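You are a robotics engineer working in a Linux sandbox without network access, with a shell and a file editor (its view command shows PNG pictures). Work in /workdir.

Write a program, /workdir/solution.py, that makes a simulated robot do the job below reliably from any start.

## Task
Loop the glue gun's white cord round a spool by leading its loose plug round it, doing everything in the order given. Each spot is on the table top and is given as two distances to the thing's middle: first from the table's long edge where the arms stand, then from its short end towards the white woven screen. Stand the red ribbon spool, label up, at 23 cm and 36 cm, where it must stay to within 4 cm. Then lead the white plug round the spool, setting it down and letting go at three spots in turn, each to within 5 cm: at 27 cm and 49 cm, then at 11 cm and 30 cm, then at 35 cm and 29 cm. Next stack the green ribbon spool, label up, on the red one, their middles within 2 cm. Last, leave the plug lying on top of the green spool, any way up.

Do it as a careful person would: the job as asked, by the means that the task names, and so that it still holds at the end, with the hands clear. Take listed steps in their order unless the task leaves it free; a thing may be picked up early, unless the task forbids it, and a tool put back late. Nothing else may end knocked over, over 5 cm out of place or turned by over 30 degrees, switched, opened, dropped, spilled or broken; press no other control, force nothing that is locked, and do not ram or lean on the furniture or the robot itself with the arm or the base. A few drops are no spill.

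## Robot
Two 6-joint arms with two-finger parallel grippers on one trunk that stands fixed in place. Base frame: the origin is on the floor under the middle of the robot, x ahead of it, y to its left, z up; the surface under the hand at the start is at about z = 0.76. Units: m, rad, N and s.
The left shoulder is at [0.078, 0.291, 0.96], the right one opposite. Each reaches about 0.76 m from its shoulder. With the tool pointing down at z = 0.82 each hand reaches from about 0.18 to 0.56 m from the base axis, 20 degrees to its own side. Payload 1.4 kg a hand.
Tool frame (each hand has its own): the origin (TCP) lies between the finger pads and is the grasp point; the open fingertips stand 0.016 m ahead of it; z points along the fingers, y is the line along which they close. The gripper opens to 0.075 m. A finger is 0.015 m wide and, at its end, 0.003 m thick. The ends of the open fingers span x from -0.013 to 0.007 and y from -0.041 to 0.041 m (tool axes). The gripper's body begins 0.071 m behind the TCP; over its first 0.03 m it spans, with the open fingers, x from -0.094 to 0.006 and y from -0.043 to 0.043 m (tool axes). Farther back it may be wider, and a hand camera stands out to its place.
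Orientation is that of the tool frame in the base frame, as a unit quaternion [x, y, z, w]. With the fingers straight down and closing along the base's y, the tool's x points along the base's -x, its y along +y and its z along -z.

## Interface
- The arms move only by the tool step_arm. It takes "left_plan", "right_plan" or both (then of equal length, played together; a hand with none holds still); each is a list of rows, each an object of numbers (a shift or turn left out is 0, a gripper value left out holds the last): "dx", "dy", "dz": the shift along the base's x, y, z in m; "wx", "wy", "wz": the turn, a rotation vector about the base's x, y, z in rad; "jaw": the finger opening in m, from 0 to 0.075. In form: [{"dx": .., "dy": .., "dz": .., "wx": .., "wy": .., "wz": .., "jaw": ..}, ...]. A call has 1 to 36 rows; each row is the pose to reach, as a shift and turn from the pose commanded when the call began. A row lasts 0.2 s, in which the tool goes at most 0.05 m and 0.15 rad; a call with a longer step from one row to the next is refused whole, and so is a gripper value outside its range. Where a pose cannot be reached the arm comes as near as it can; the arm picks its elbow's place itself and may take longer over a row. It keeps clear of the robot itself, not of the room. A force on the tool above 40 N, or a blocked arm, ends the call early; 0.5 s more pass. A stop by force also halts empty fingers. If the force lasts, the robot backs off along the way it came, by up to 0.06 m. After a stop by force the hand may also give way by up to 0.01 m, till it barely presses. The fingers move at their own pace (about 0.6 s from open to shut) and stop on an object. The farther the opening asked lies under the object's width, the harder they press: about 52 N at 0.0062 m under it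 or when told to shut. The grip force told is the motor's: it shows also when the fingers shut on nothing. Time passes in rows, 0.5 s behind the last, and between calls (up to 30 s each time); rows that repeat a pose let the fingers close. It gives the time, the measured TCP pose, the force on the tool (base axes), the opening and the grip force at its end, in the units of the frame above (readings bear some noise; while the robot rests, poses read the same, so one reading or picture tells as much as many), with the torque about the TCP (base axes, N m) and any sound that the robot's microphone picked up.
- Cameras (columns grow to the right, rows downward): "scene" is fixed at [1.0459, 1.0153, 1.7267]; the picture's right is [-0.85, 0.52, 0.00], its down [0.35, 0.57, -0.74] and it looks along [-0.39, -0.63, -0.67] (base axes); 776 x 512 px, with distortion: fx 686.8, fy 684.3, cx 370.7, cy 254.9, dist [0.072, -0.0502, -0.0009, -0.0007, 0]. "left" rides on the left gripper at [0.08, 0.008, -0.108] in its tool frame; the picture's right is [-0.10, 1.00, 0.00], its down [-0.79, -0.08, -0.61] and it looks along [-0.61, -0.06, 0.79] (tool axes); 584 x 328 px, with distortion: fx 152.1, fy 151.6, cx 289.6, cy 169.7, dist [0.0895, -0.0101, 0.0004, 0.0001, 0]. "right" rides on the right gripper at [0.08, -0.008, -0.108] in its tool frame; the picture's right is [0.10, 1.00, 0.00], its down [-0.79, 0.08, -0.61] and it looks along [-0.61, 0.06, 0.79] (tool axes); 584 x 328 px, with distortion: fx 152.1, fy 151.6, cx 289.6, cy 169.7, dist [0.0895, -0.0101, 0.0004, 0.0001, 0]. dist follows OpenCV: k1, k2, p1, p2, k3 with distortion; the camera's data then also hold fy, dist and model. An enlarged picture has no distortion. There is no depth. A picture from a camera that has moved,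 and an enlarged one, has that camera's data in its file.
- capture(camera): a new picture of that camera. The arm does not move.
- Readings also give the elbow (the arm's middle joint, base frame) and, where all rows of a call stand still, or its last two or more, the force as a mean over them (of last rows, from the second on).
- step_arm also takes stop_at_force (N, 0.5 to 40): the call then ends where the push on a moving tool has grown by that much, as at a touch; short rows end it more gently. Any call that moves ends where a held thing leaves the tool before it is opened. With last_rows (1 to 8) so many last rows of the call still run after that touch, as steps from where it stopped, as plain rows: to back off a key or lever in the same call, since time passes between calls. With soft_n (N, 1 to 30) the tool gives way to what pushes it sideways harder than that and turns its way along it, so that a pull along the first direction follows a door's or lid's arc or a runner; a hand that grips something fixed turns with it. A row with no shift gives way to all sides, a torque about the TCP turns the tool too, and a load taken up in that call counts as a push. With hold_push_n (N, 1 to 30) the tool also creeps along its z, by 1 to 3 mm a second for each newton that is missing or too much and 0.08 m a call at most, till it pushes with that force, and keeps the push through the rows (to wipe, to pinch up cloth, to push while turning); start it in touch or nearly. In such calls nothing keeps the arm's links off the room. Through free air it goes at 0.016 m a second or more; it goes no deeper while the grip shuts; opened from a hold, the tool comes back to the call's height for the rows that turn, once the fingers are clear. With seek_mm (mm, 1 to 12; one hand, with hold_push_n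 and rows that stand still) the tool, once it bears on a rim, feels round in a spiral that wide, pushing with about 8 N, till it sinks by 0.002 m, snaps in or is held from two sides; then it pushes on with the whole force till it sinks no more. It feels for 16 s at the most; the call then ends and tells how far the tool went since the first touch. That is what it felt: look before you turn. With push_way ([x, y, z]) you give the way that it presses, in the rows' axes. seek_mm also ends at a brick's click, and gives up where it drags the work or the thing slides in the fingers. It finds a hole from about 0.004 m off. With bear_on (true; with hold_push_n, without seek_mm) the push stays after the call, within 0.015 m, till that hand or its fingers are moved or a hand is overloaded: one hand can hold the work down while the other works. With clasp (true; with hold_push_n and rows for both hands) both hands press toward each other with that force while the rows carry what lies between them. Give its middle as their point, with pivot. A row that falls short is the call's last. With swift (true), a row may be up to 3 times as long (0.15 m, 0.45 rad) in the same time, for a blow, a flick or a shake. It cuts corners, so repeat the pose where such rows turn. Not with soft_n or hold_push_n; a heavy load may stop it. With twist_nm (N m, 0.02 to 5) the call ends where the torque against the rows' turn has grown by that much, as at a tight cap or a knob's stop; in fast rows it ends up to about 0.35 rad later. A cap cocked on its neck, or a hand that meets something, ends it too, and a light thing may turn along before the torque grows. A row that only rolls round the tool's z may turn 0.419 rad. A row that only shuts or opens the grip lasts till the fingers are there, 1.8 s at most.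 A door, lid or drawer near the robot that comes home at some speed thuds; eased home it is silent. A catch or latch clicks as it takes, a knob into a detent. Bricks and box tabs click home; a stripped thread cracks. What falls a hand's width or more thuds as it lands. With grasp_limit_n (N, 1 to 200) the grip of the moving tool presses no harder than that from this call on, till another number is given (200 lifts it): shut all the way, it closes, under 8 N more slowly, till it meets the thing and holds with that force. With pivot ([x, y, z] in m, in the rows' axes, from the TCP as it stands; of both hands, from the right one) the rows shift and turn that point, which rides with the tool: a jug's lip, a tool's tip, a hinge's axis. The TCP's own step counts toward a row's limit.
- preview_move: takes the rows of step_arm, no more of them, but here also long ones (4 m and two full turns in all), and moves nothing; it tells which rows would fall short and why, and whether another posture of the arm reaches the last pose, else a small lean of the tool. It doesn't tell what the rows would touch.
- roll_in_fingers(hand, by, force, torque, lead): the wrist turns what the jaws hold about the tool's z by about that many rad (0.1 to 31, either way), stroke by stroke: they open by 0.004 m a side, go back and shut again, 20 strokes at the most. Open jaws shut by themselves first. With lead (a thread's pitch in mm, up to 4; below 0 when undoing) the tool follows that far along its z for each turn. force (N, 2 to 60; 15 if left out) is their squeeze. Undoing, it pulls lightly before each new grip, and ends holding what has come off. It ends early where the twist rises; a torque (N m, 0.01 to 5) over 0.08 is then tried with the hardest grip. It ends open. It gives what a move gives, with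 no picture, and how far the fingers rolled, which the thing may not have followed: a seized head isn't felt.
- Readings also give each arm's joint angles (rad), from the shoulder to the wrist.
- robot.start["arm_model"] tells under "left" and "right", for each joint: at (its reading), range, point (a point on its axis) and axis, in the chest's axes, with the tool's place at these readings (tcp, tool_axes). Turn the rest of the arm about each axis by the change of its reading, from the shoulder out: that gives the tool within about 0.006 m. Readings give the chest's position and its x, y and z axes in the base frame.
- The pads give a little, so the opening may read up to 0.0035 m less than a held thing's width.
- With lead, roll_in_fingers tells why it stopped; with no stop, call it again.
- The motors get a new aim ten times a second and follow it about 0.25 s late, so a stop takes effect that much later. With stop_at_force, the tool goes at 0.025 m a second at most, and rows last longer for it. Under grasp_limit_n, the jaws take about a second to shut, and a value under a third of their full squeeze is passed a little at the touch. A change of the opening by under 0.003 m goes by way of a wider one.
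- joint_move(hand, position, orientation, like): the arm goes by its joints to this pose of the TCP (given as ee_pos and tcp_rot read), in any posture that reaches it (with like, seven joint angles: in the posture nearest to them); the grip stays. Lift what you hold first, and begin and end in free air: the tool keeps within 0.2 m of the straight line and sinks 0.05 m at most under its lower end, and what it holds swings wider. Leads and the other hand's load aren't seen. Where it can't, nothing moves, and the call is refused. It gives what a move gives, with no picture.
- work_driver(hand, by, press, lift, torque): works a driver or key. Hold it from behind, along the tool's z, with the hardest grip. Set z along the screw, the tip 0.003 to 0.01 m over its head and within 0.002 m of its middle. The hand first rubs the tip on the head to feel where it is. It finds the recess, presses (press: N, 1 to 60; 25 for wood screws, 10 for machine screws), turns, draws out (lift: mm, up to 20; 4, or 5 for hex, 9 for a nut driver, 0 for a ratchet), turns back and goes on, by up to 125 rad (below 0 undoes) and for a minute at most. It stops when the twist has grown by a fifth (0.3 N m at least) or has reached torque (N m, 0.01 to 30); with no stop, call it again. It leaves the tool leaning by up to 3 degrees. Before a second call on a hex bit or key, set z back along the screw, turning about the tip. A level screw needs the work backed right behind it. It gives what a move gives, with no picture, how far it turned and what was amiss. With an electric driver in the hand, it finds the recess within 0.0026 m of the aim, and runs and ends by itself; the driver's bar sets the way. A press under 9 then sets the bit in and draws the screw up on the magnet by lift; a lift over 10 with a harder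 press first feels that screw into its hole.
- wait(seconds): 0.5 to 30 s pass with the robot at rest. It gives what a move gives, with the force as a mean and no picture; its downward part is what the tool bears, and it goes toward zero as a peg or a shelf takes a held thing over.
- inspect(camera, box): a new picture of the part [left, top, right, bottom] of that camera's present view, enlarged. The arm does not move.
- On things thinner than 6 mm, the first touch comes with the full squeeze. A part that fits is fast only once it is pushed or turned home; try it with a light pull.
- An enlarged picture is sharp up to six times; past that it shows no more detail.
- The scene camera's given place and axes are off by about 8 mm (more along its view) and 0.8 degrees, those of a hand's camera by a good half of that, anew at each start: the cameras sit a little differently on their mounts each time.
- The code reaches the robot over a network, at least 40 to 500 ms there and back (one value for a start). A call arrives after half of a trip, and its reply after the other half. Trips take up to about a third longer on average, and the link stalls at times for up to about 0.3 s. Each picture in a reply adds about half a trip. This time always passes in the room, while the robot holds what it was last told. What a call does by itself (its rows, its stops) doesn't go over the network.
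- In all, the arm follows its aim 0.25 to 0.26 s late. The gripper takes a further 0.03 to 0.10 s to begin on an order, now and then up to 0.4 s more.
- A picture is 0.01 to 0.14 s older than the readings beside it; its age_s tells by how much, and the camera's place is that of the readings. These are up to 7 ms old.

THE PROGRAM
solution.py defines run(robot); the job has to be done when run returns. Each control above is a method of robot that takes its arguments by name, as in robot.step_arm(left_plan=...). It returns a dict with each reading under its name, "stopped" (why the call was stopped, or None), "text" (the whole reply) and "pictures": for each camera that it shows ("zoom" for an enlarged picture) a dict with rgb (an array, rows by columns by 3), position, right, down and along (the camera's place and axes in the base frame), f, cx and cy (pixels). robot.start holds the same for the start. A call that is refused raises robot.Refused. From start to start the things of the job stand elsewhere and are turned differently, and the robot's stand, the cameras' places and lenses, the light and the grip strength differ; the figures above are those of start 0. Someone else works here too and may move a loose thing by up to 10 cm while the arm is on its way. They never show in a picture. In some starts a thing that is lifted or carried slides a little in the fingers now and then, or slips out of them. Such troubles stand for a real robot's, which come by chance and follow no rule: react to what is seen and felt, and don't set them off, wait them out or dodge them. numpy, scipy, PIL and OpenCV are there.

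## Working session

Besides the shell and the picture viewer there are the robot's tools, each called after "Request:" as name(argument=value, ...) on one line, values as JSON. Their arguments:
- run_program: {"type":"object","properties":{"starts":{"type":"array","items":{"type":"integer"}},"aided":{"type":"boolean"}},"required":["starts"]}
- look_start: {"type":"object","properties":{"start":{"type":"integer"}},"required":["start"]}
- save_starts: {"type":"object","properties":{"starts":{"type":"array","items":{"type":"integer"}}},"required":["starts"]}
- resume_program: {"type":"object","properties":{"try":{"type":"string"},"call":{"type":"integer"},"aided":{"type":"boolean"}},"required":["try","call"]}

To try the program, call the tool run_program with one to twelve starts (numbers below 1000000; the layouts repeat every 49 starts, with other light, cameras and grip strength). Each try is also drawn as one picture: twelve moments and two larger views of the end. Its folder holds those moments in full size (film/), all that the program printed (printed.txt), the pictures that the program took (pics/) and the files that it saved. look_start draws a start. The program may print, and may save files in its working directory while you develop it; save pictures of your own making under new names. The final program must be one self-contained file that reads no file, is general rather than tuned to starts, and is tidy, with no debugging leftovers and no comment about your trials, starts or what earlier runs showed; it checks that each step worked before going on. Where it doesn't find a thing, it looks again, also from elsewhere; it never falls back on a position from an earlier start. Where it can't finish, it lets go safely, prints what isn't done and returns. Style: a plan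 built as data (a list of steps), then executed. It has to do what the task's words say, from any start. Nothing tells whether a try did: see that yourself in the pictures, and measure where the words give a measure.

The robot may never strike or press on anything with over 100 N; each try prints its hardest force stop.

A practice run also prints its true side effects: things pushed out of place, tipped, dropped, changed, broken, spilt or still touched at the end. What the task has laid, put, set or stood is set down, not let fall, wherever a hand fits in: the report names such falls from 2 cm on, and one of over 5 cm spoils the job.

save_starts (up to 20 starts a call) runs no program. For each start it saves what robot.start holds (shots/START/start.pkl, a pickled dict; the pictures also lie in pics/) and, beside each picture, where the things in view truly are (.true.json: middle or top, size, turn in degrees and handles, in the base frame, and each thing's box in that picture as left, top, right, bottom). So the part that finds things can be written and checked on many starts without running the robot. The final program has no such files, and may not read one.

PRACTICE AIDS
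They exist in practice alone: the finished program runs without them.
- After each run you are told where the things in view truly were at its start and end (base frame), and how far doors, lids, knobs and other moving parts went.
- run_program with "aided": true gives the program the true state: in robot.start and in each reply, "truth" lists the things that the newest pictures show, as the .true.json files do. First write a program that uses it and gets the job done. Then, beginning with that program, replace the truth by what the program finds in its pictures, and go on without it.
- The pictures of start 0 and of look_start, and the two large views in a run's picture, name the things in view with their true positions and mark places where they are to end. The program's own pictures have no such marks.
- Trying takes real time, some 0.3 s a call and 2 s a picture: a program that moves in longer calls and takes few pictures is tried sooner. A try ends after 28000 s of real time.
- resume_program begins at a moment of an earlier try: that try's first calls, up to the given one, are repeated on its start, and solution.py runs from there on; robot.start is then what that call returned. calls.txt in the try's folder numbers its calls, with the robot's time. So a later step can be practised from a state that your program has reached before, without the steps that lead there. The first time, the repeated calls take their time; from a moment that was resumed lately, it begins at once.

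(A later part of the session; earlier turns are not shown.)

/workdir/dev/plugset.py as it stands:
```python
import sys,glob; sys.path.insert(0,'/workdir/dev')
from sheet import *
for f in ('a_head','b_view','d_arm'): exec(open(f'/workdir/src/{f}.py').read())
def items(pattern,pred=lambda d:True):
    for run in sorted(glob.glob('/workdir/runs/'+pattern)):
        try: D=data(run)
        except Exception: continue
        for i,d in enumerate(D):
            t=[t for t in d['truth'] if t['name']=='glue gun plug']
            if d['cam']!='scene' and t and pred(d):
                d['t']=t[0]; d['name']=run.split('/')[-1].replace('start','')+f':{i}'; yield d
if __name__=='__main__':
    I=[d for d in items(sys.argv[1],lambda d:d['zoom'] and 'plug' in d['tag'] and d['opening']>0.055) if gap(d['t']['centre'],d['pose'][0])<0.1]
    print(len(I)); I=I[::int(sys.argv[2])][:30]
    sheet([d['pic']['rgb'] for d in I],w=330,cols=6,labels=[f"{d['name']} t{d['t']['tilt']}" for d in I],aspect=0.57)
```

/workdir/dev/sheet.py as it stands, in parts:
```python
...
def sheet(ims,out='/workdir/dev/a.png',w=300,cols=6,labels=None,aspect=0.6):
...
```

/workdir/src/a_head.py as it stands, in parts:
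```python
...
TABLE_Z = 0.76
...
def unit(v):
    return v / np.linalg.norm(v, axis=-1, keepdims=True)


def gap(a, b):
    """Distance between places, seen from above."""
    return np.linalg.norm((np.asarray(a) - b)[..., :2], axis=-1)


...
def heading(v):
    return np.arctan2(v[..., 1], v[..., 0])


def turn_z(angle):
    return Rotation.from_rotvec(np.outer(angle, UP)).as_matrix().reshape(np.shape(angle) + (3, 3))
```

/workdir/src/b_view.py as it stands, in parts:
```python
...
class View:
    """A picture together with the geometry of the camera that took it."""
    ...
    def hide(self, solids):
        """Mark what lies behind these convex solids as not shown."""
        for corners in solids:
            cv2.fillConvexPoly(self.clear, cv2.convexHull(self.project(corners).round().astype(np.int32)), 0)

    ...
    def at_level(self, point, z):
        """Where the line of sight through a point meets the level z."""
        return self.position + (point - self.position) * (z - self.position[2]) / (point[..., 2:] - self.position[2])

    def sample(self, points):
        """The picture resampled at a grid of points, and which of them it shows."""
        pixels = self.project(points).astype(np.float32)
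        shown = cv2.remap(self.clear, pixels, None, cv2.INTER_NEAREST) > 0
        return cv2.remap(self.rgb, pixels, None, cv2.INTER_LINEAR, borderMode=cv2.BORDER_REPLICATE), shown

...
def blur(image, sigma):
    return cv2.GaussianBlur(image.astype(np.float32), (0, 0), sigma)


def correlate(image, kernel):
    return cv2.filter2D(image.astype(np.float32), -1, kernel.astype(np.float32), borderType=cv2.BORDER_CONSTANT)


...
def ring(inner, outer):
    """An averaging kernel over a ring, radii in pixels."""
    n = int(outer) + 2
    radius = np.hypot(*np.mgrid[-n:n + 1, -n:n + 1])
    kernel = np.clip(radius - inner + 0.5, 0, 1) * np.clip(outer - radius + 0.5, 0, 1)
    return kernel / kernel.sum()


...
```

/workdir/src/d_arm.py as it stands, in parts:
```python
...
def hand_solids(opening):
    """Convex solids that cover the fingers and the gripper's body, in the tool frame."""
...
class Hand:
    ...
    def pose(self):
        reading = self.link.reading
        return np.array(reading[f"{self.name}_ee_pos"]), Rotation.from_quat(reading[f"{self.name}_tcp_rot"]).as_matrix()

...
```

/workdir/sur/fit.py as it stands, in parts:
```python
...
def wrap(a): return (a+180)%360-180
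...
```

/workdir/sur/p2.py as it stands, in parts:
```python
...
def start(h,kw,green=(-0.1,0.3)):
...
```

View /workdir/dev/a.png

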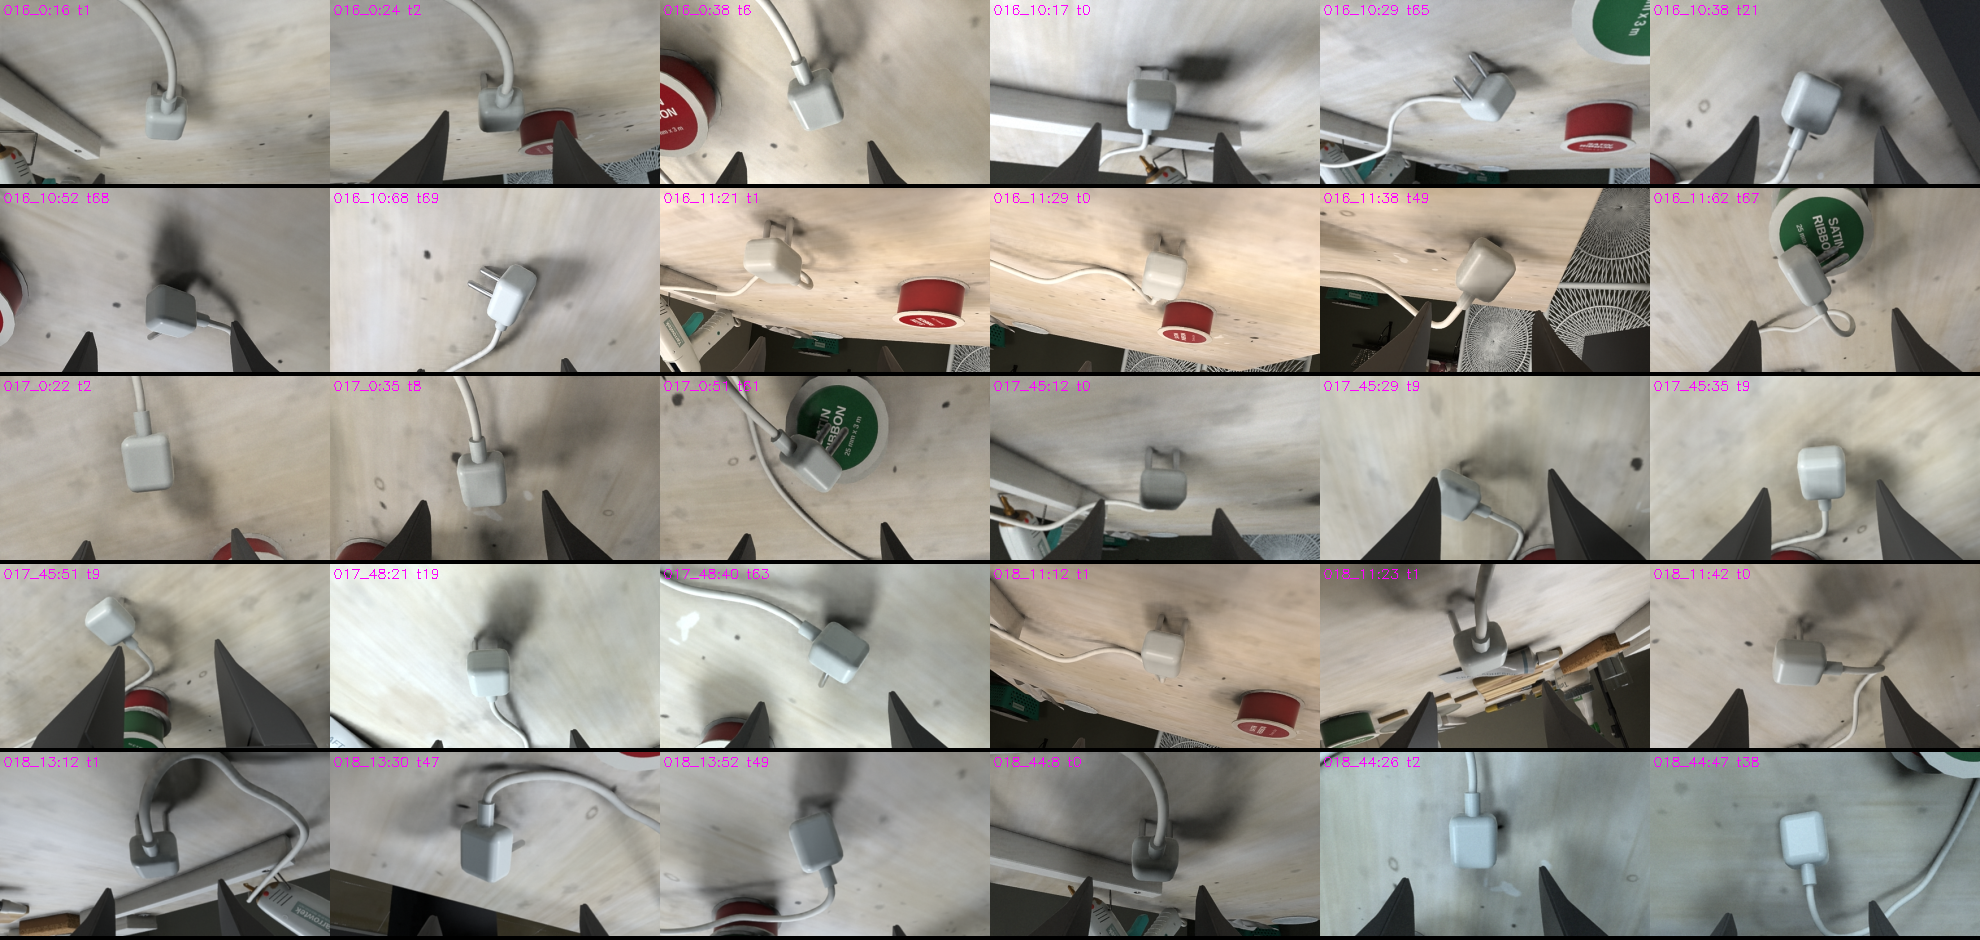

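```bash
cd /workdir && cat > src/c_plug.py <<'EOF'
# The plug's own axes: x across its pins, y along its cord, z from the pins to its back. Origin: its body's middle.
PLUG_HALF, PLUG_ROUND = np.array([0.015, 0.017, 0.012]), 0.005
PIN_PLACE, PIN_LENGTH, SLEEVE_RADIUS, SLEEVE_LENGTH = np.array([0.0085, 0.0]), 0.018, 0.0042, 0.013


def plug_rods():
    """The plug's outline as short round rods: middle, direction, radius, length and the two faces they join."""
    rods = []

    def add(a, b, radius, count, faces=np.zeros((2, 3))):
        a, b = np.array(a), np.array(b)
        for part in (np.arange(count) + 0.5) / count:
            for side in (-1, 1):
                rods.append((a + part * (b - a), side * unit(b - a), radius, np.linalg.norm(b - a) / count, faces))

    core = PLUG_HALF - PLUG_ROUND
    for i in range(3):
        along, u, v = np.roll(np.eye(3), -i, axis=0)
        for faces in np.array([(u, v), (u, -v), (-u, v), (-u, -v)]):
            add((faces.sum(0) - 1.1 * along) * core, (faces.sum(0) + 1.1 * along) * core, PLUG_ROUND, 4, faces)
    root, end = PLUG_HALF[1], PLUG_HALF[1] + SLEEVE_LENGTH
    add((0, root, 0), (0, end, 0), SLEEVE_RADIUS, 3)
    add((0, end, 0), (0, end + 0.01, 0), 0.0025, 2)
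    for x in (-PIN_PLACE[0], PIN_PLACE[0]):
        add((x, PIN_PLACE[1], -PLUG_HALF[2]), (x, PIN_PLACE[1], -PLUG_HALF[2] - PIN_LENGTH), 0.0018, 3)
    return [np.array(part, np.float32) for part in zip(*rods)]


RODS = plug_rods()


def plug_height(rot):
    """How high the plug's middle lies over the surface that it rests on."""
    return (RODS[2] - rot[..., 2, :] @ RODS[0].T).max(-1)


def plug_outline(centre, rot, eye):
    """The outline that plugs at these poses show to the eye: points, directions and visible lengths."""
    middle, way, radius, length, faces = RODS
    rot = rot.astype(np.float32)
    sight = unit((eye - centre).astype(np.float32)[:, None] @ rot - middle)
    normal = np.cross(way, sight)
    lengths = length * np.linalg.norm(normal, axis=-1)
    normal = unit(normal + 1e-9)
    points = middle + radius[:, None] * normal
    lengths *= ((normal * faces[:, 0]).sum(-1) >= 0) & ((normal * faces[:, 1]).sum(-1) >= 0)
    slabs = (np.float32([-1, 1])[:, None, None, None] * np.float32(PLUG_HALF - 0.002) - points) / (sight + 1e-9)
    behind = (slabs.min(0).max(-1) < slabs.max(0).min(-1)) & (slabs.max(0).min(-1) > 0) & ~faces.any((1, 2))
    back = np.swapaxes(rot, 1, 2)
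    return centre[:, None] + points @ back, way @ back, lengths * ~behind


class EdgeMap:
    """The sharp edges of a view, on a plane through a point and square to the line of sight."""

    STEP = 0.0006

    def __init__(self, view, centre, half):
        self.eye, self.half = view.position, round(half / self.STEP)
        sight = unit(centre - self.eye)
        across = unit(np.cross(view.axes[1], sight))
        self.axes = np.array([across, np.cross(sight, across), sight])
        self.focal = np.linalg.norm(centre - self.eye) / self.STEP
        rows, cols = np.mgrid[-self.half:self.half + 1, -self.half:self.half + 1] * self.STEP
        self.points = centre + cols[..., None] * self.axes[0] + rows[..., None] * self.axes[1]
        rgb, shown = view.sample(self.points)
        tone = np.log(rgb + 10)
        tone = np.dstack([tone.mean(2), tone[..., 2] - tone[..., 0]])
        b, a = np.gradient(blur(tone, 1.0) - blur(tone, 5.0), axis=(0, 1))
        aa, bb, ab = (a * a).sum(2), (b * b).sum(2), (a * b).sum(2)
        noise = max(3 * np.sqrt(np.median((aa + bb)[shown])), 0.003) if shown.any() else 1.0
        norm = np.maximum(aa + bb, 0.7 * ndimage.maximum_filter(aa + bb, 5)) + noise ** 2
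        self.sharp = np.dstack([(aa - bb) / norm, 2 * ab / norm, np.ones_like(norm)]).astype(np.float32) * shown[..., None]
        self.soft = blur(self.sharp, 2.0) * np.float32([1.7, 1.7, 1])

    def pixels(self, points):
        local = (points - self.eye) @ self.axes.T
        return (local[..., :2] / local[..., 2:] * self.focal + self.half).astype(np.float32)

    def blobs(self, count, within):
        """The places that are best ringed by edges at the size of the plug's body."""
        kernel = ring(0.012 / self.STEP, 0.022 / self.STEP)
        angle = 2 * np.arctan2(*np.mgrid[:len(kernel), :len(kernel)] - len(kernel) // 2)
        score = correlate(self.sharp[..., 0], kernel * np.cos(angle)) + correlate(self.sharp[..., 1], kernel * np.sin(angle))
        score = blur(score, 4.0)
        offset = np.linalg.norm(self.points - self.points[self.half, self.half], axis=-1)
        peaks = (score == ndimage.maximum_filter(score, 31)) & (offset < within)
        return self.points[peaks][np.argsort(-score[peaks])[:count]]

    def match(self, centre, rot, soft=False, shifts=np.zeros((1, 2))):
        """How well edges follow the outline of plugs at these poses, for each shift in pixels."""
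        points, ways, lengths = plug_outline(centre, rot, self.eye)
        kept = np.argsort(-lengths, axis=1)[:, :48, None]
        points, ways, lengths = (np.take_along_axis(part, kept, 1) for part in (points, ways, lengths[..., None]))
        pixels = self.pixels(points)
        angle = 2 * heading(self.pixels(points + 0.002 * ways) - pixels)
        weights = np.stack([-np.cos(angle), -np.sin(angle), np.full_like(angle, -0.15)], -1) * lengths / 0.1
        edges = self.soft if soft else self.sharp
        return np.stack([(cv2.remap(edges, pixels + np.float32(shift), None, cv2.INTER_LINEAR) * weights).sum((1, 2))
                         for shift in shifts], -1)


def refine_plug(edges, centre, rot, level, rng):
    """Improve a pose of the plug by ever finer random trials: score, centre and orientation."""
    def score(centres, rots, soft):
        value = edges.match(centres, rots, soft)[:, 0] - 0.03 * (rots[:, 2, 1] / 0.4) ** 2
        return value - 0.03 * ((centres[:, 2] - level - plug_height(rots)) / 0.012) ** 2

    spread = np.array([0.0015, 0.0015, 0.03 * edges.focal * edges.STEP, 0.15, 0.15, 0.15])
    for stage in range(9):
        steps = rng.standard_normal((90, 6)) * spread * 0.85 ** stage
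        frame = np.array([*edges.axes[:2], unit(centre - edges.eye)])
        value = score(centre + steps[:, :3] @ frame, Rotation.from_rotvec(steps[:, 3:]).as_matrix() @ rot, stage < 3)
        step = steps[np.argsort(-value)[:9]].mean(0)
        centre, rot = centre + step[:3] @ frame, Rotation.from_rotvec(step[3:]).as_matrix() @ rot
    return float(score(centre[None], rot[None], False)[0]), centre, rot


def find_plug(view, guess, within, level):
    """The plug that rests on a level within a distance of the guess: score, centre and orientation."""
    edges = EdgeMap(view, guess, within + 0.05)
    grid = np.meshgrid(np.arange(0, 360, 15), (-15, 5, 25), (0, -30, 30, -62, 62, -95, 95, 180), indexing="ij")
    rots = Rotation.from_euler("ZXY", np.stack(grid, -1).reshape(-1, 3), degrees=True).as_matrix()
    shifts = np.mgrid[-12:13:4, -12:13:4].reshape(2, -1).T
    starts = []
    for blob in edges.blobs(3 + int(within / 0.03), within):
        centres = view.at_level(blob + np.zeros((len(rots), 1)), level + plug_height(rots)[:, None])
        value = edges.match(centres, rots, True, shifts)
        centres += shifts[value.argmax(1)] @ edges.axes[:2] * np.linalg.norm(centres[0] - view.position) / edges.focal
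        starts += [(value[i].max(), centres[i], rots[i]) for i in np.argsort(-value.max(1))[:40]]
    rng, tried, found = np.random.default_rng(0), [], [(0.0, guess, np.eye(3))]
    for _, centre, rot in sorted(starts, key=lambda start: -start[0]):
        if len(tried) < 8 and all(gap(centre, c) > 0.012 or np.trace(rot.T @ r) < 2.5 for c, r in tried):
            tried.append((centre, rot))
            found.append(refine_plug(edges, centre, rot, level, rng))
    return max(found, key=lambda pose: pose[0])


EOF
cat > dev/tp.py <<'EOF'
import os; os.environ['OMP_NUM_THREADS']='1'
from plugset import *
import time
exec(open('/workdir/src/c_plug.py').read()); cv2.setNumThreads(1)
def view_of(d):
    v=View(d['pic']); pos,rot=d['pose']; v.hide(pos+hand_solids(d['opening'])@rot.T); return v
def draw(v,c,R_,edges=False):
    e=EdgeMap(v,c,0.05); im=np.ascontiguousarray(cv2.resize(v.sample(e.points)[0],None,fx=2,fy=2)); im=np.clip((im-im.mean())*1.5+150,0,255).astype(np.uint8)
    if edges: im=np.dstack([cv2.resize(np.hypot(e.sharp[...,0],e.sharp[...,1]),None,fx=2,fy=2)*255]*3).astype(np.uint8)
    p,w,l=plug_outline(c[None],R_[None],v.position)
    for q in e.pixels(p[0][l[0]>0]): cv2.circle(im,tuple((q*2+0.5).round().astype(int)),1,(255,0,0),-1)
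    return im
def one(d,within=0.04):
    v=view_of(d); t=d['t']; C=np.array(t['centre']); lev=TABLE_Z+(0 if C[2]<0.80 else 0.068 if C[2]>0.83 else 0.034)
    t0=time.time(); s,c,R_=find_plug(v,C+[0.01,-0.01,0.005],within,lev)
    e=(s,gap(c,C)*1000,(c[2]-C[2])*1000,np.degrees(wrap(heading(R_[:,1])-np.radians(t['yaw']+90))),np.degrees(np.arccos(R_[2,2]))-t['tilt'],time.time()-t0)
    return e,c,R_
def load(pat):
    return [d for d in items(pat,lambda d:d['zoom'] and 'plug' in d['tag'] and d['opening']>0.055) if gap(d['t']['centre'],d['pose'][0])<0.1]
if __name__=='__main__':
    I=load(sys.argv[1])[::int(sys.argv[2])]; r=[one(d) for d in I]; E=np.array([x[0] for x in r])
    bad=(E[:,1]>25)|(abs(E[:,3])>20)|(abs(E[:,4])>25); print(len(I),'bad',bad.sum(),'median',np.median(abs(E),0).round(2),'score pct',np.percentile(E[~bad,0],[0,10,50]).round(2),'bad scores',E[bad,0].round(2))
    k=list(np.nonzero(bad)[0][:16]); k+=list(np.nonzero(~bad)[0])[:24-len(k)]
    sheet([draw(view_of(I[i]),*r[i][1:],edges=len(sys.argv)>3) for i in k],w=240,cols=8,aspect=1,labels=[I[i]['name']+' %.2f %.0f %.0f'%(E[i,0],E[i,3],E[i,4]) for i in k])
EOF
cd dev && python3 tp.py '01[678]*' 4; sort -n ../sur/fit3.log | head -4; wc -l ../sur/fit3.log
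```

```text
37 bad 30 median [ 0.54 16.58  3.55 24.1  46.88  1.13] score pct [0.48 0.52 0.62] bad scores [0.59 0.34 0.53 0.37 0.58 0.51 0.17 0.26 0.4  0.23 0.48 0.43 0.59 0.46
 0.57 0.33 0.56 0.3  0.43 0.59 0.55 0.58 0.61 0.41 0.7  0.43 0.73 0.8
 0.57 0.39]
6.83 [4.84 1.99] {'EI': 0.00115, 'mp': 0.0273, 'mu': 0.331, 'muc': 0.846, 'ms': 0.0174, 'mus': 0.527}
7.13 [5.15 1.98] {'EI': 0.000594, 'mp': 0.0272, 'mu': 0.226, 'muc': 0.542, 'ms': 0.0129, 'mus': 0.477}
7.43 [4.87 2.56] {'EI': 0.00202, 'mp': 0.0283, 'mu': 0.438, 'muc': 0.726, 'ms': 0.0129, 'mus': 0.528}
7.54 [5.16 2.38] {'EI': 0.00137, 'mp': 0.0283, 'mu': 0.461, 'muc': 1.18, 'ms': 0.00967, 'mus': 0.627}
7 ../sur/fit3.log
```

View /workdir/dev/a.png

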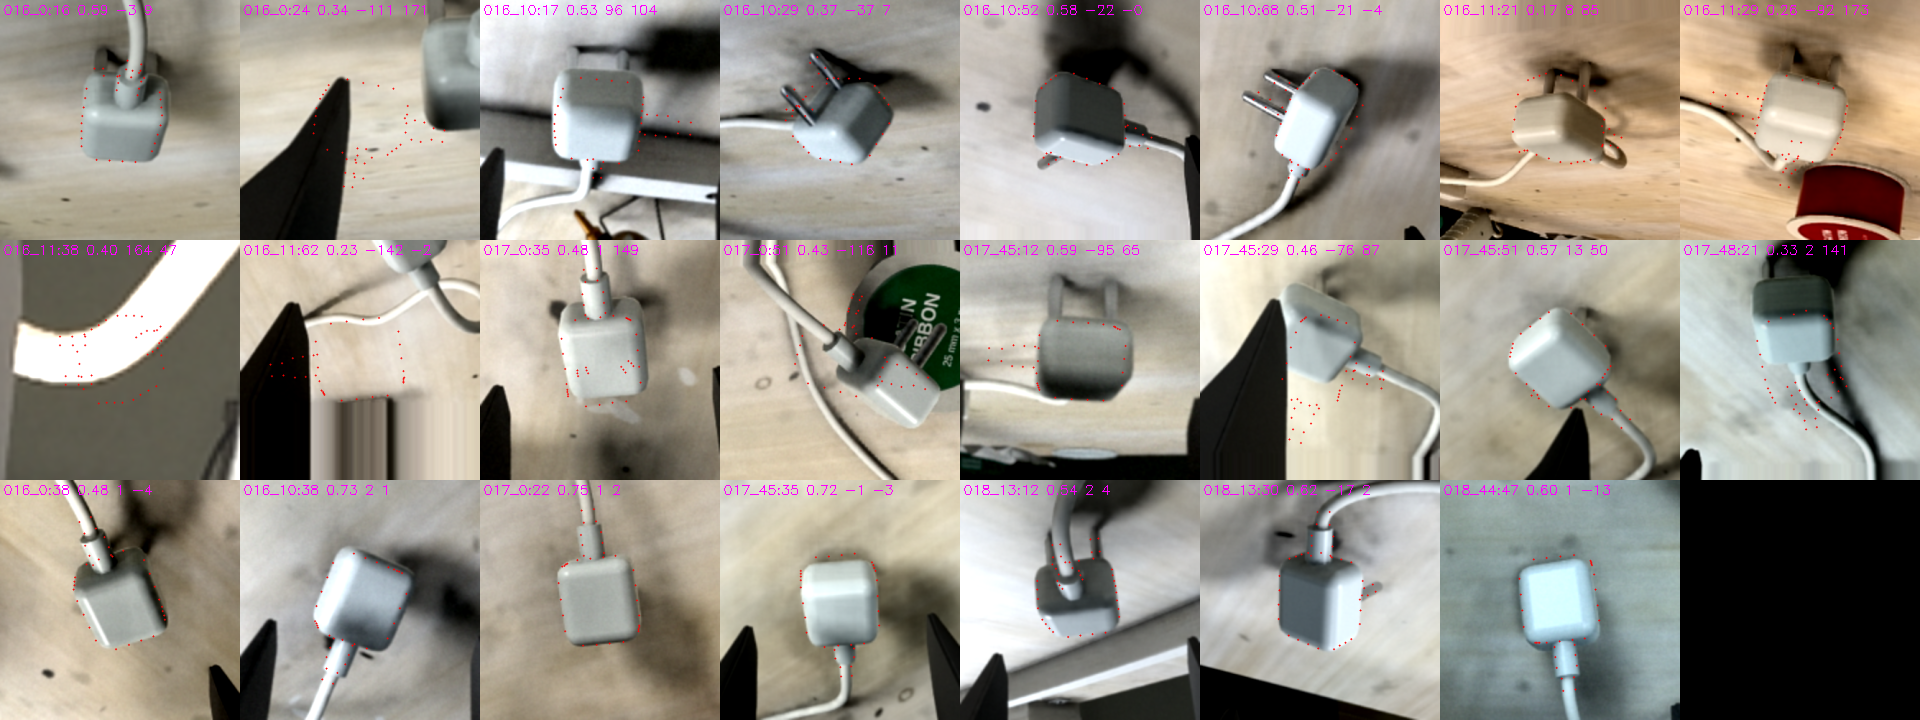

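```bash
cd /workdir/dev && cat > fd.py <<'EOF'
from tp import *
import pickle
I=[d for d in load('01[678]*') if d['t']['tilt']<3 and d['t']['centre'][2]<0.785]; print(len(I),I[0]['t'])
I=I[::2]; rng=np.random.default_rng(0); P=[]
def setdims(x):
    global PLUG_HALF,PLUG_ROUND,PIN_PLACE,PIN_LENGTH,SLEEVE_RADIUS,SLEEVE_LENGTH,RODS
    import tp
    tp.PLUG_HALF=np.array([0.015,x[0],x[1]]); tp.PLUG_ROUND=x[2]; tp.PIN_PLACE=np.array(x[3:5]); tp.PIN_LENGTH=x[5]; tp.SLEEVE_RADIUS=x[6]; tp.SLEEVE_LENGTH=x[7]; tp.RODS=tp.plug_rods()
x=np.array([0.017,0.011,0.005,0.0095,0,0.019,0.0042,0.013]); setdims(x)
for d in I:
    v=view_of(d); C=np.array(d['t']['centre'])+[0,0,0.009]; e=EdgeMap(v,C,0.08); R_=turn_z(np.radians(d['t']['yaw']))
    sh=np.mgrid[-40:41:3,-40:41:3].reshape(2,-1).T; val=e.match(C[None],R_[None],True,sh)[0]; C=C+sh[val.argmax()]@e.axes[:2]*e.STEP
    s,C,R_=refine_plug(e,C,R_,TABLE_Z,rng); s,C,R_=refine_plug(e,C,R_,TABLE_Z,rng)
    if s>0.45: P.append([e,C,R_,v,d])
for it in range(4):
    for k in range(8):
        best=[]
        for dx in np.arange(-3,3.1,0.5)*0.0005:
            y=x.copy(); y[k]+=dx; setdims(y); best.append((np.mean([p[0].match(p[1][None],p[2][None])[0,0] for p in P]),y[k]))
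        x[k]=max(best)[1]
    setdims(x)
    for p in P: _,p[1],p[2]=refine_plug(p[0],p[1],p[2],TABLE_Z,rng)
    print(len(P),max(best)[0],(x*1000).round(1))
sheet([draw(p[3],p[1],p[2]) for p in P[:10]]+[draw(p[3],p[1],p[2],True) for p in P[:5]],w=330,cols=5,aspect=1,labels=[p[4]['name'] for p in P]*2)
EOF
python3 fd.py
```

```text
51 {'name': 'glue gun plug', 'centre': [0.61, -0.019, 0.78], 'size': [0.03, 0.034, 0.041], 'yaw': 156.0, 'tilt': 1, 'foot_top_z': [0.76, 0.801]}
15 0.59123653 [17.2 11.   4.5  9.5  0.2 19.5  4.2 13. ]
15 0.6178181 [17.2 11.   4.   9.5  1.8 20.   4.2 14.5]
15 0.64238536 [17.2 11.   3.8  9.5  1.8 20.5  4.2 14.5]
15 0.62618506 [17.2 11.   3.5  9.5  2.  20.2  4.2 14.5]
```

View /workdir/dev/a.png

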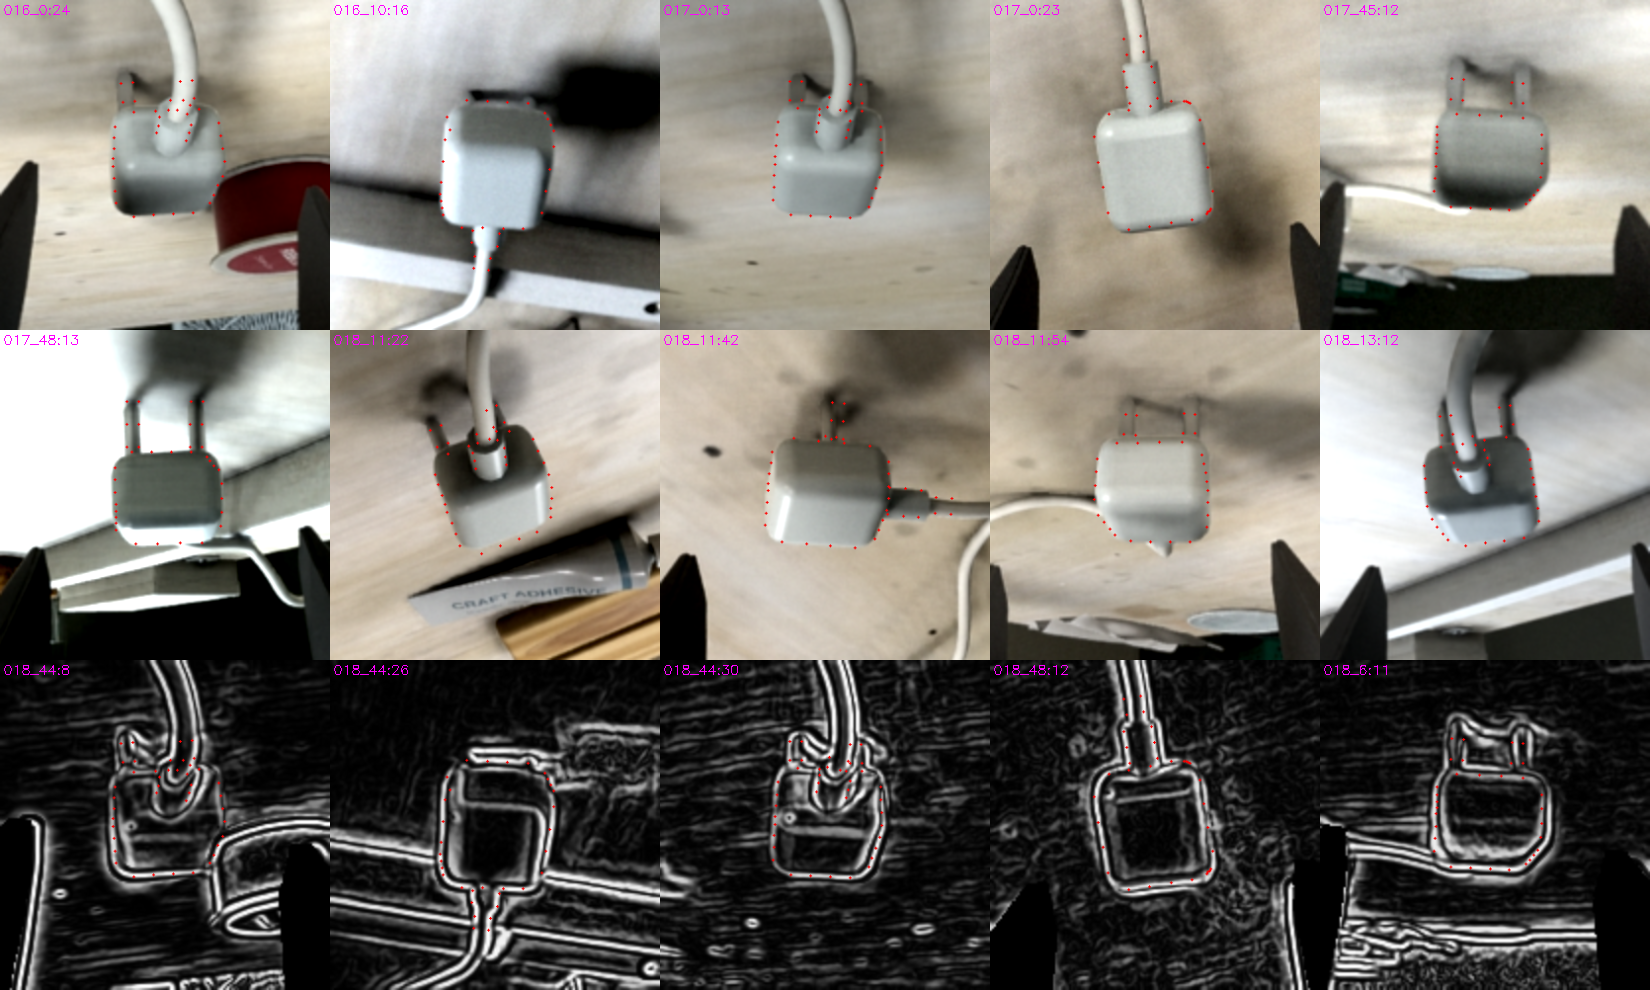

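```bash
cd /workdir && python3 - <<'EOF'
s=open('src/c_plug.py').read()
s=s.replace("np.array([0.015, 0.017, 0.012]), 0.005","np.array([0.015, 0.017, 0.011]), 0.004")
s=s.replace("np.array([0.0085, 0.0]), 0.018, 0.0042, 0.013","np.array([0.0095, 0.0]), 0.019, 0.0042, 0.014").replace("PIN_LENGTH), 0.0018, 3)","PIN_LENGTH), 0.002, 4)")
s=s.replace("""        b, a = np.gradient(blur(tone, 1.0) - blur(tone, 5.0), axis=(0, 1))
""","""        fine, coarse = (np.array(np.gradient(blur(tone, sigma), axis=(0, 1))) for sigma in (0.9, 4.0))
        b, a = fine * np.clip(1 - (fine * coarse).sum(0) / ((fine * fine).sum(0) + 1e-9), 0, 1)
""")
s=s.replace("max(3 * np.sqrt","max(2.5 * np.sqrt").replace("0.7 * ndimage.maximum_filter(aa + bb, 5)","0.8 * ndimage.maximum_filter(aa + bb, 3)")
s=s.replace("blur(self.sharp, 2.0) * np.float32([1.7, 1.7, 1])","blur(self.sharp, 1.6) * np.float32([1.4, 1.4, 1])")
s=s.replace("np.mgrid[-12:13:4, -12:13:4]","np.mgrid[-15:16:3, -15:16:3]").replace("[:, :48, None]","[:, :56, None]")
s=s.replace("""        value = edges.match(centres, rots, soft)[:, 0] - 0.03 * (rots[:, 2, 1] / 0.4) ** 2""","""        value = edges.match(centres, rots, soft)[:, 0] - 0.03 * (rots[:, 2, 1] / 0.4) ** 2 - 0.02 * (1 - rots[:, 2, 2])""")
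s=s.replace("(0, -30, 30, -62, 62, -95, 95, 180)","(0, -20, 20, -45, 45, -65, 65, -90, 90, 180)").replace("(-15, 5, 25)","(-15, 0, 15)").replace("np.arange(0, 360, 15)","np.arange(0, 360, 12)")
open('src/c_plug.py','w').write(s)
s=open('dev/tp.py').read()
s=s.replace("wrap(heading(R_[:,1])-np.radians(t['yaw']+90))","min(wrap(heading(R_[:,1])-np.radians(t['yaw']+90)),wrap(heading(R_[:,0])-np.radians(t['yaw'])),key=abs)")
s=s.replace("if gap(d['t']['centre'],d['pose'][0])<0.1]","if gap(d['t']['centre'],d['pose'][0])<0.1 and unit(np.array(d['pic']['position'])-d['t']['centre'])[2]>float(os.environ.get('STEEP',0))]")
open('dev/tp.py','w').write(s)
EOF
cd dev && STEEP=0.7 python3 tp.py '01[678]*' 2; sort -n ../sur/fit3.log | head -4; wc -l ../sur/fit3.log
```

```text
43 bad 19 median [ 0.58 12.98  5.33  4.37  6.97  1.86] score pct [0.37 0.49 0.61] bad scores [0.31 0.24 0.29 0.66 0.6  0.64 0.53 0.58 0.48 0.48 0.32 0.52 0.56 0.56
 0.61 0.65 0.29 0.06 0.6 ]
6.82 [4.98 1.84] {'EI': 0.00372, 'mp': 0.0426, 'mu': 0.384, 'muc': 0.627, 'ms': 0.0287, 'mus': 0.671}
6.83 [4.84 1.99] {'EI': 0.00115, 'mp': 0.0273, 'mu': 0.331, 'muc': 0.846, 'ms': 0.0174, 'mus': 0.527}
7.13 [5.15 1.98] {'EI': 0.000594, 'mp': 0.0272, 'mu': 0.226, 'muc': 0.542, 'ms': 0.0129, 'mus': 0.477}
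7.21 [4.65 2.56] {'EI': 0.00153, 'mp': 0.0177, 'mu': 0.643, 'muc': 0.588, 'ms': 0.0183, 'mus': 0.481}
13 ../sur/fit3.log
```

View /workdir/dev/a.png

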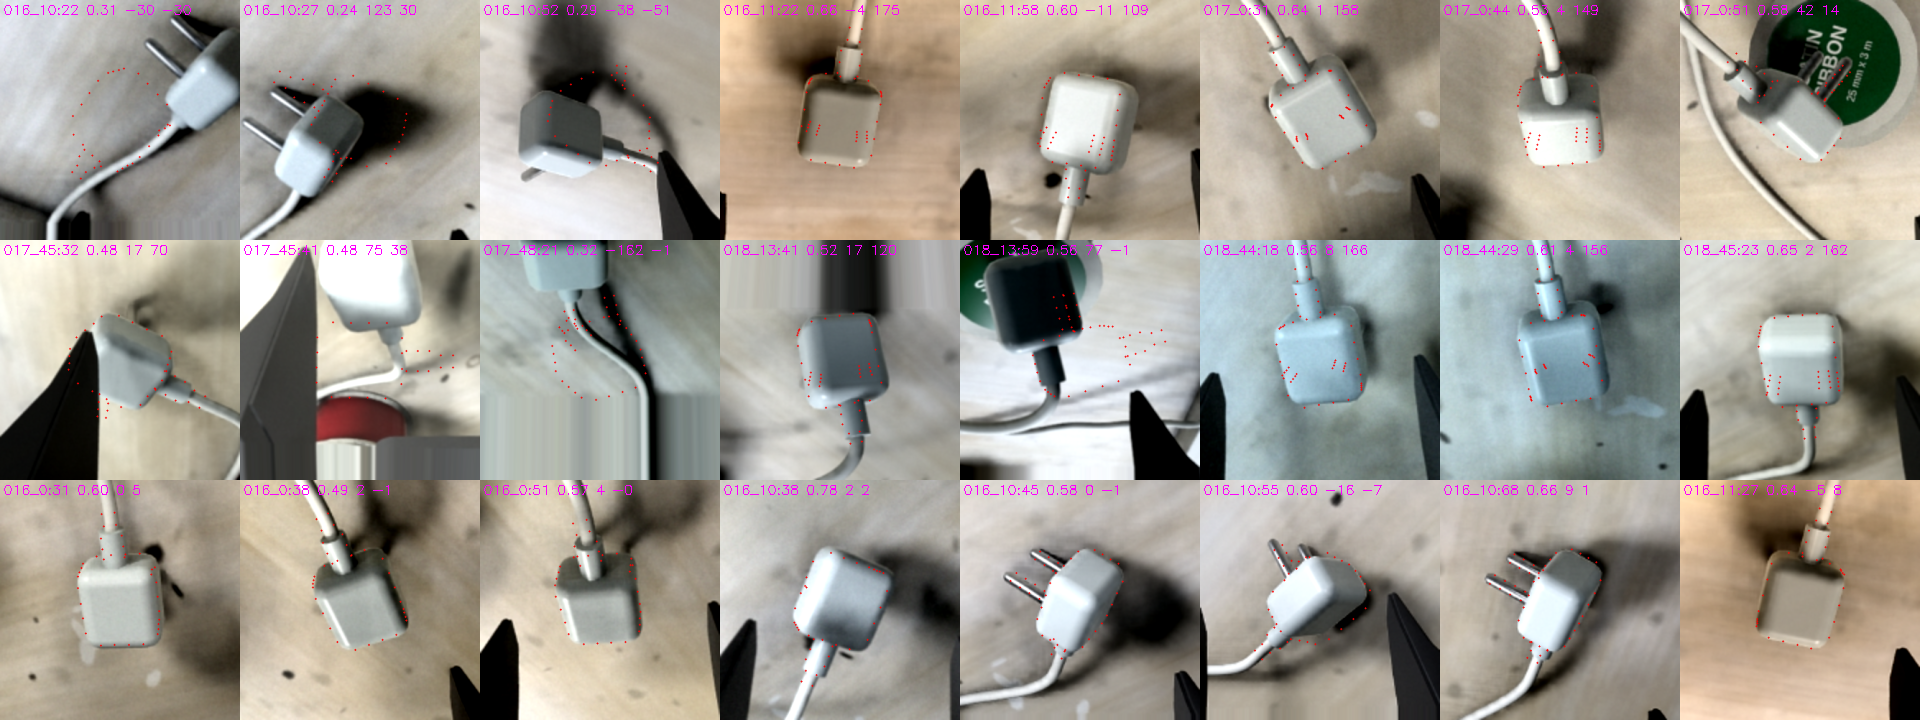

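```bash
cd /workdir && python3 - <<'EOF'
s=open('src/c_plug.py').read()
a=s.index("        self.sharp = "); 
s=s[:a]+'''        self.sharp = np.dstack([(aa - bb) / norm, 2 * ab / norm, np.ones_like(norm)]).astype(np.float32) * shown[..., None]
        self.soft = blur(self.sharp, 1.6) * np.float32([1.4, 1.4, 1])

    def pixels(self, points):
        local = (points - self.eye) @ self.axes.T
        return (local[..., :2] / local[..., 2:] * self.focal + self.half).astype(np.float32)

    def outline(self, centre, rot):
        """Pixels along the outlines of plugs at these poses, with their doubled angles and their weights."""
        points, ways, lengths = plug_outline(centre, rot, self.eye)
        kept = np.argsort(-lengths, axis=1)[:, :56, None]
        points, ways, lengths = (np.take_along_axis(part, kept, 1) for part in (points, ways, lengths[..., None]))
        pixels = self.pixels(points)
        return pixels, 2 * heading(self.pixels(points + 0.002 * ways) - pixels), lengths[..., 0] / 0.1

    @staticmethod
    def taps(angle):
        """Factors that turn the map's three layers into the evidence for an edge at this doubled angle."""
        return np.stack([-np.cos(angle), -np.sin(angle), np.full_like(angle, -0.25)], -1)

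    def match(self, centre, rot, soft=False):
        """How well edges follow the outline of plugs at these poses."""
        pixels, angle, weight = self.outline(centre, rot)
        found = cv2.remap(self.soft if soft else self.sharp, pixels, None, cv2.INTER_LINEAR)
        return ((found * self.taps(angle)).sum(-1) * weight).sum(-1)

    def scan(self, centre, rots, within):
        """For each orientation, the best score and place within a distance of centre."""
        bins, reach = 16, round(within / self.STEP / 2)
        layers = np.moveaxis(self.sharp @ self.taps(np.arange(bins) * 2 * np.pi / bins).T.astype(np.float32), 2, 0)
        layers = np.array([blur(ndimage.maximum_filter(layer, 3), 1.0)[::2, ::2] for layer in layers])
        windows = np.lib.stride_tricks.sliding_window_view(layers, (2 * reach + 1,) * 2, (1, 2))
        pixels, angle, weight = self.outline(centre + np.zeros((len(rots), 1)), rots)
        cols, rows = np.moveaxis(np.clip((pixels / 2).round().astype(int) - reach, 0, windows.shape[1] - 1), 2, 0)
        kinds = (angle * bins / (2 * np.pi)).round().astype(int) % bins
        found = []
        for kind, row, col, share in zip(kinds, rows, cols, weight.astype(np.float32)):
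            score = np.tensordot(share, windows[kind, row, col], 1)
            down, right = np.array(np.unravel_index(score.argmax(), score.shape)) - reach
            found.append((score.max(), centre + 2 * self.STEP * (right * self.axes[0] + down * self.axes[1])))
        return found


def plug_likelihood(centres, rots, level):
    """A small charge on poses in which the plug would not rest on the level."""
    lifted = centres[:, 2] - level - plug_height(rots)
    return -0.02 * ((rots[:, 2, 1] / 0.35) ** 2 + (1 - rots[:, 2, 2]) + (lifted / 0.015) ** 2)


def refine_plug(edges, centre, rot, level):
    """Improve a pose of the plug by ever finer random trials: score, centre and orientation."""
    rng = np.random.default_rng(0)
    spread = np.array([0.0012, 0.0012, min(0.04 * edges.focal * edges.STEP, 0.008), 0.15, 0.15, 0.15])
    for stage in range(10):
        steps = rng.standard_normal((90, 6)) * spread * 0.88 ** stage
        frame = np.array([*edges.axes[:2], unit(centre - edges.eye)])
        centres, rots = centre + steps[:, :3] @ frame, Rotation.from_rotvec(steps[:, 3:]).as_matrix() @ rot
        step = steps[np.argsort(-edges.match(centres, rots, stage < 4) - plug_likelihood(centres, rots, level))[:8]].mean(0)
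        centre, rot = centre + step[:3] @ frame, Rotation.from_rotvec(step[3:]).as_matrix() @ rot
    return (edges.match(centre[None], rot[None]) + plug_likelihood(centre[None], rot[None], level))[0], centre, rot


def find_plug(view, guess, within, level, like=None):
    """The plug on a level, within a distance of the guess and turned much like a given one: score, centre, rotation."""
    guess = view.at_level(guess, level + 0.025)
    edges = EdgeMap(view, guess, within + 0.05)
    grid = np.meshgrid(np.arange(0, 360, 12), (-15, 0, 15), (0, -20, 20, -45, 45, -65, 65, -90, 90, 180))
    rots = Rotation.from_euler("ZXY", np.stack(grid, -1).reshape(-1, 3), degrees=True).as_matrix()
    if like is not None:
        rots = Rotation.from_rotvec(0.17 * np.mgrid[-1:2, -1:2, -1:2].reshape(3, -1).T).as_matrix() @ like
    starts = sorted(zip(edges.scan(guess, rots, within), rots), key=lambda start: -start[0][0])
    tried, found = [], []
    for (_, centre), rot in starts:
        if len(tried) < 10 and all(gap(centre, c) > 0.01 or np.trace(rot.T @ r) < 2.6 for c, r in tried):
            tried.append((centre, rot))
            found.append(refine_plug(edges, view.at_level(centre, level + 0.025), rot, level))
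    return max(found, key=lambda pose: pose[0])


'''
open('src/c_plug.py','w').write(s)
EOF
cd dev && STEEP=0.7 python3 tp.py '01[678]*' 1; sort -n ../sur/fit3.log | head -4; wc -l ../sur/fit3.log
```

```text
85 bad 30 median [0.45 9.85 3.98 3.58 6.93 1.35] score pct [0.2  0.3  0.45] bad scores [0.5  0.65 0.6  0.48 0.3  0.28 0.6  0.31 0.5  0.37 0.53 0.32 0.41 0.27
 0.57 0.59 0.48 0.42 0.19 0.38 0.43 0.51 0.43 0.5  0.45 0.54 0.42 0.66
 0.68 0.18]
6.82 [4.98 1.84] {'EI': 0.00372, 'mp': 0.0426, 'mu': 0.384, 'muc': 0.627, 'ms': 0.0287, 'mus': 0.671}
6.83 [4.84 1.99] {'EI': 0.00115, 'mp': 0.0273, 'mu': 0.331, 'muc': 0.846, 'ms': 0.0174, 'mus': 0.527}
7.11 [4.64 2.47] {'EI': 0.00175, 'mp': 0.0185, 'mu': 0.475, 'muc': 0.447, 'ms': 0.012, 'mus': 0.549}
7.13 [5.15 1.98] {'EI': 0.000594, 'mp': 0.0272, 'mu': 0.226, 'muc': 0.542, 'ms': 0.0129, 'mus': 0.477}
19 ../sur/fit3.log
```

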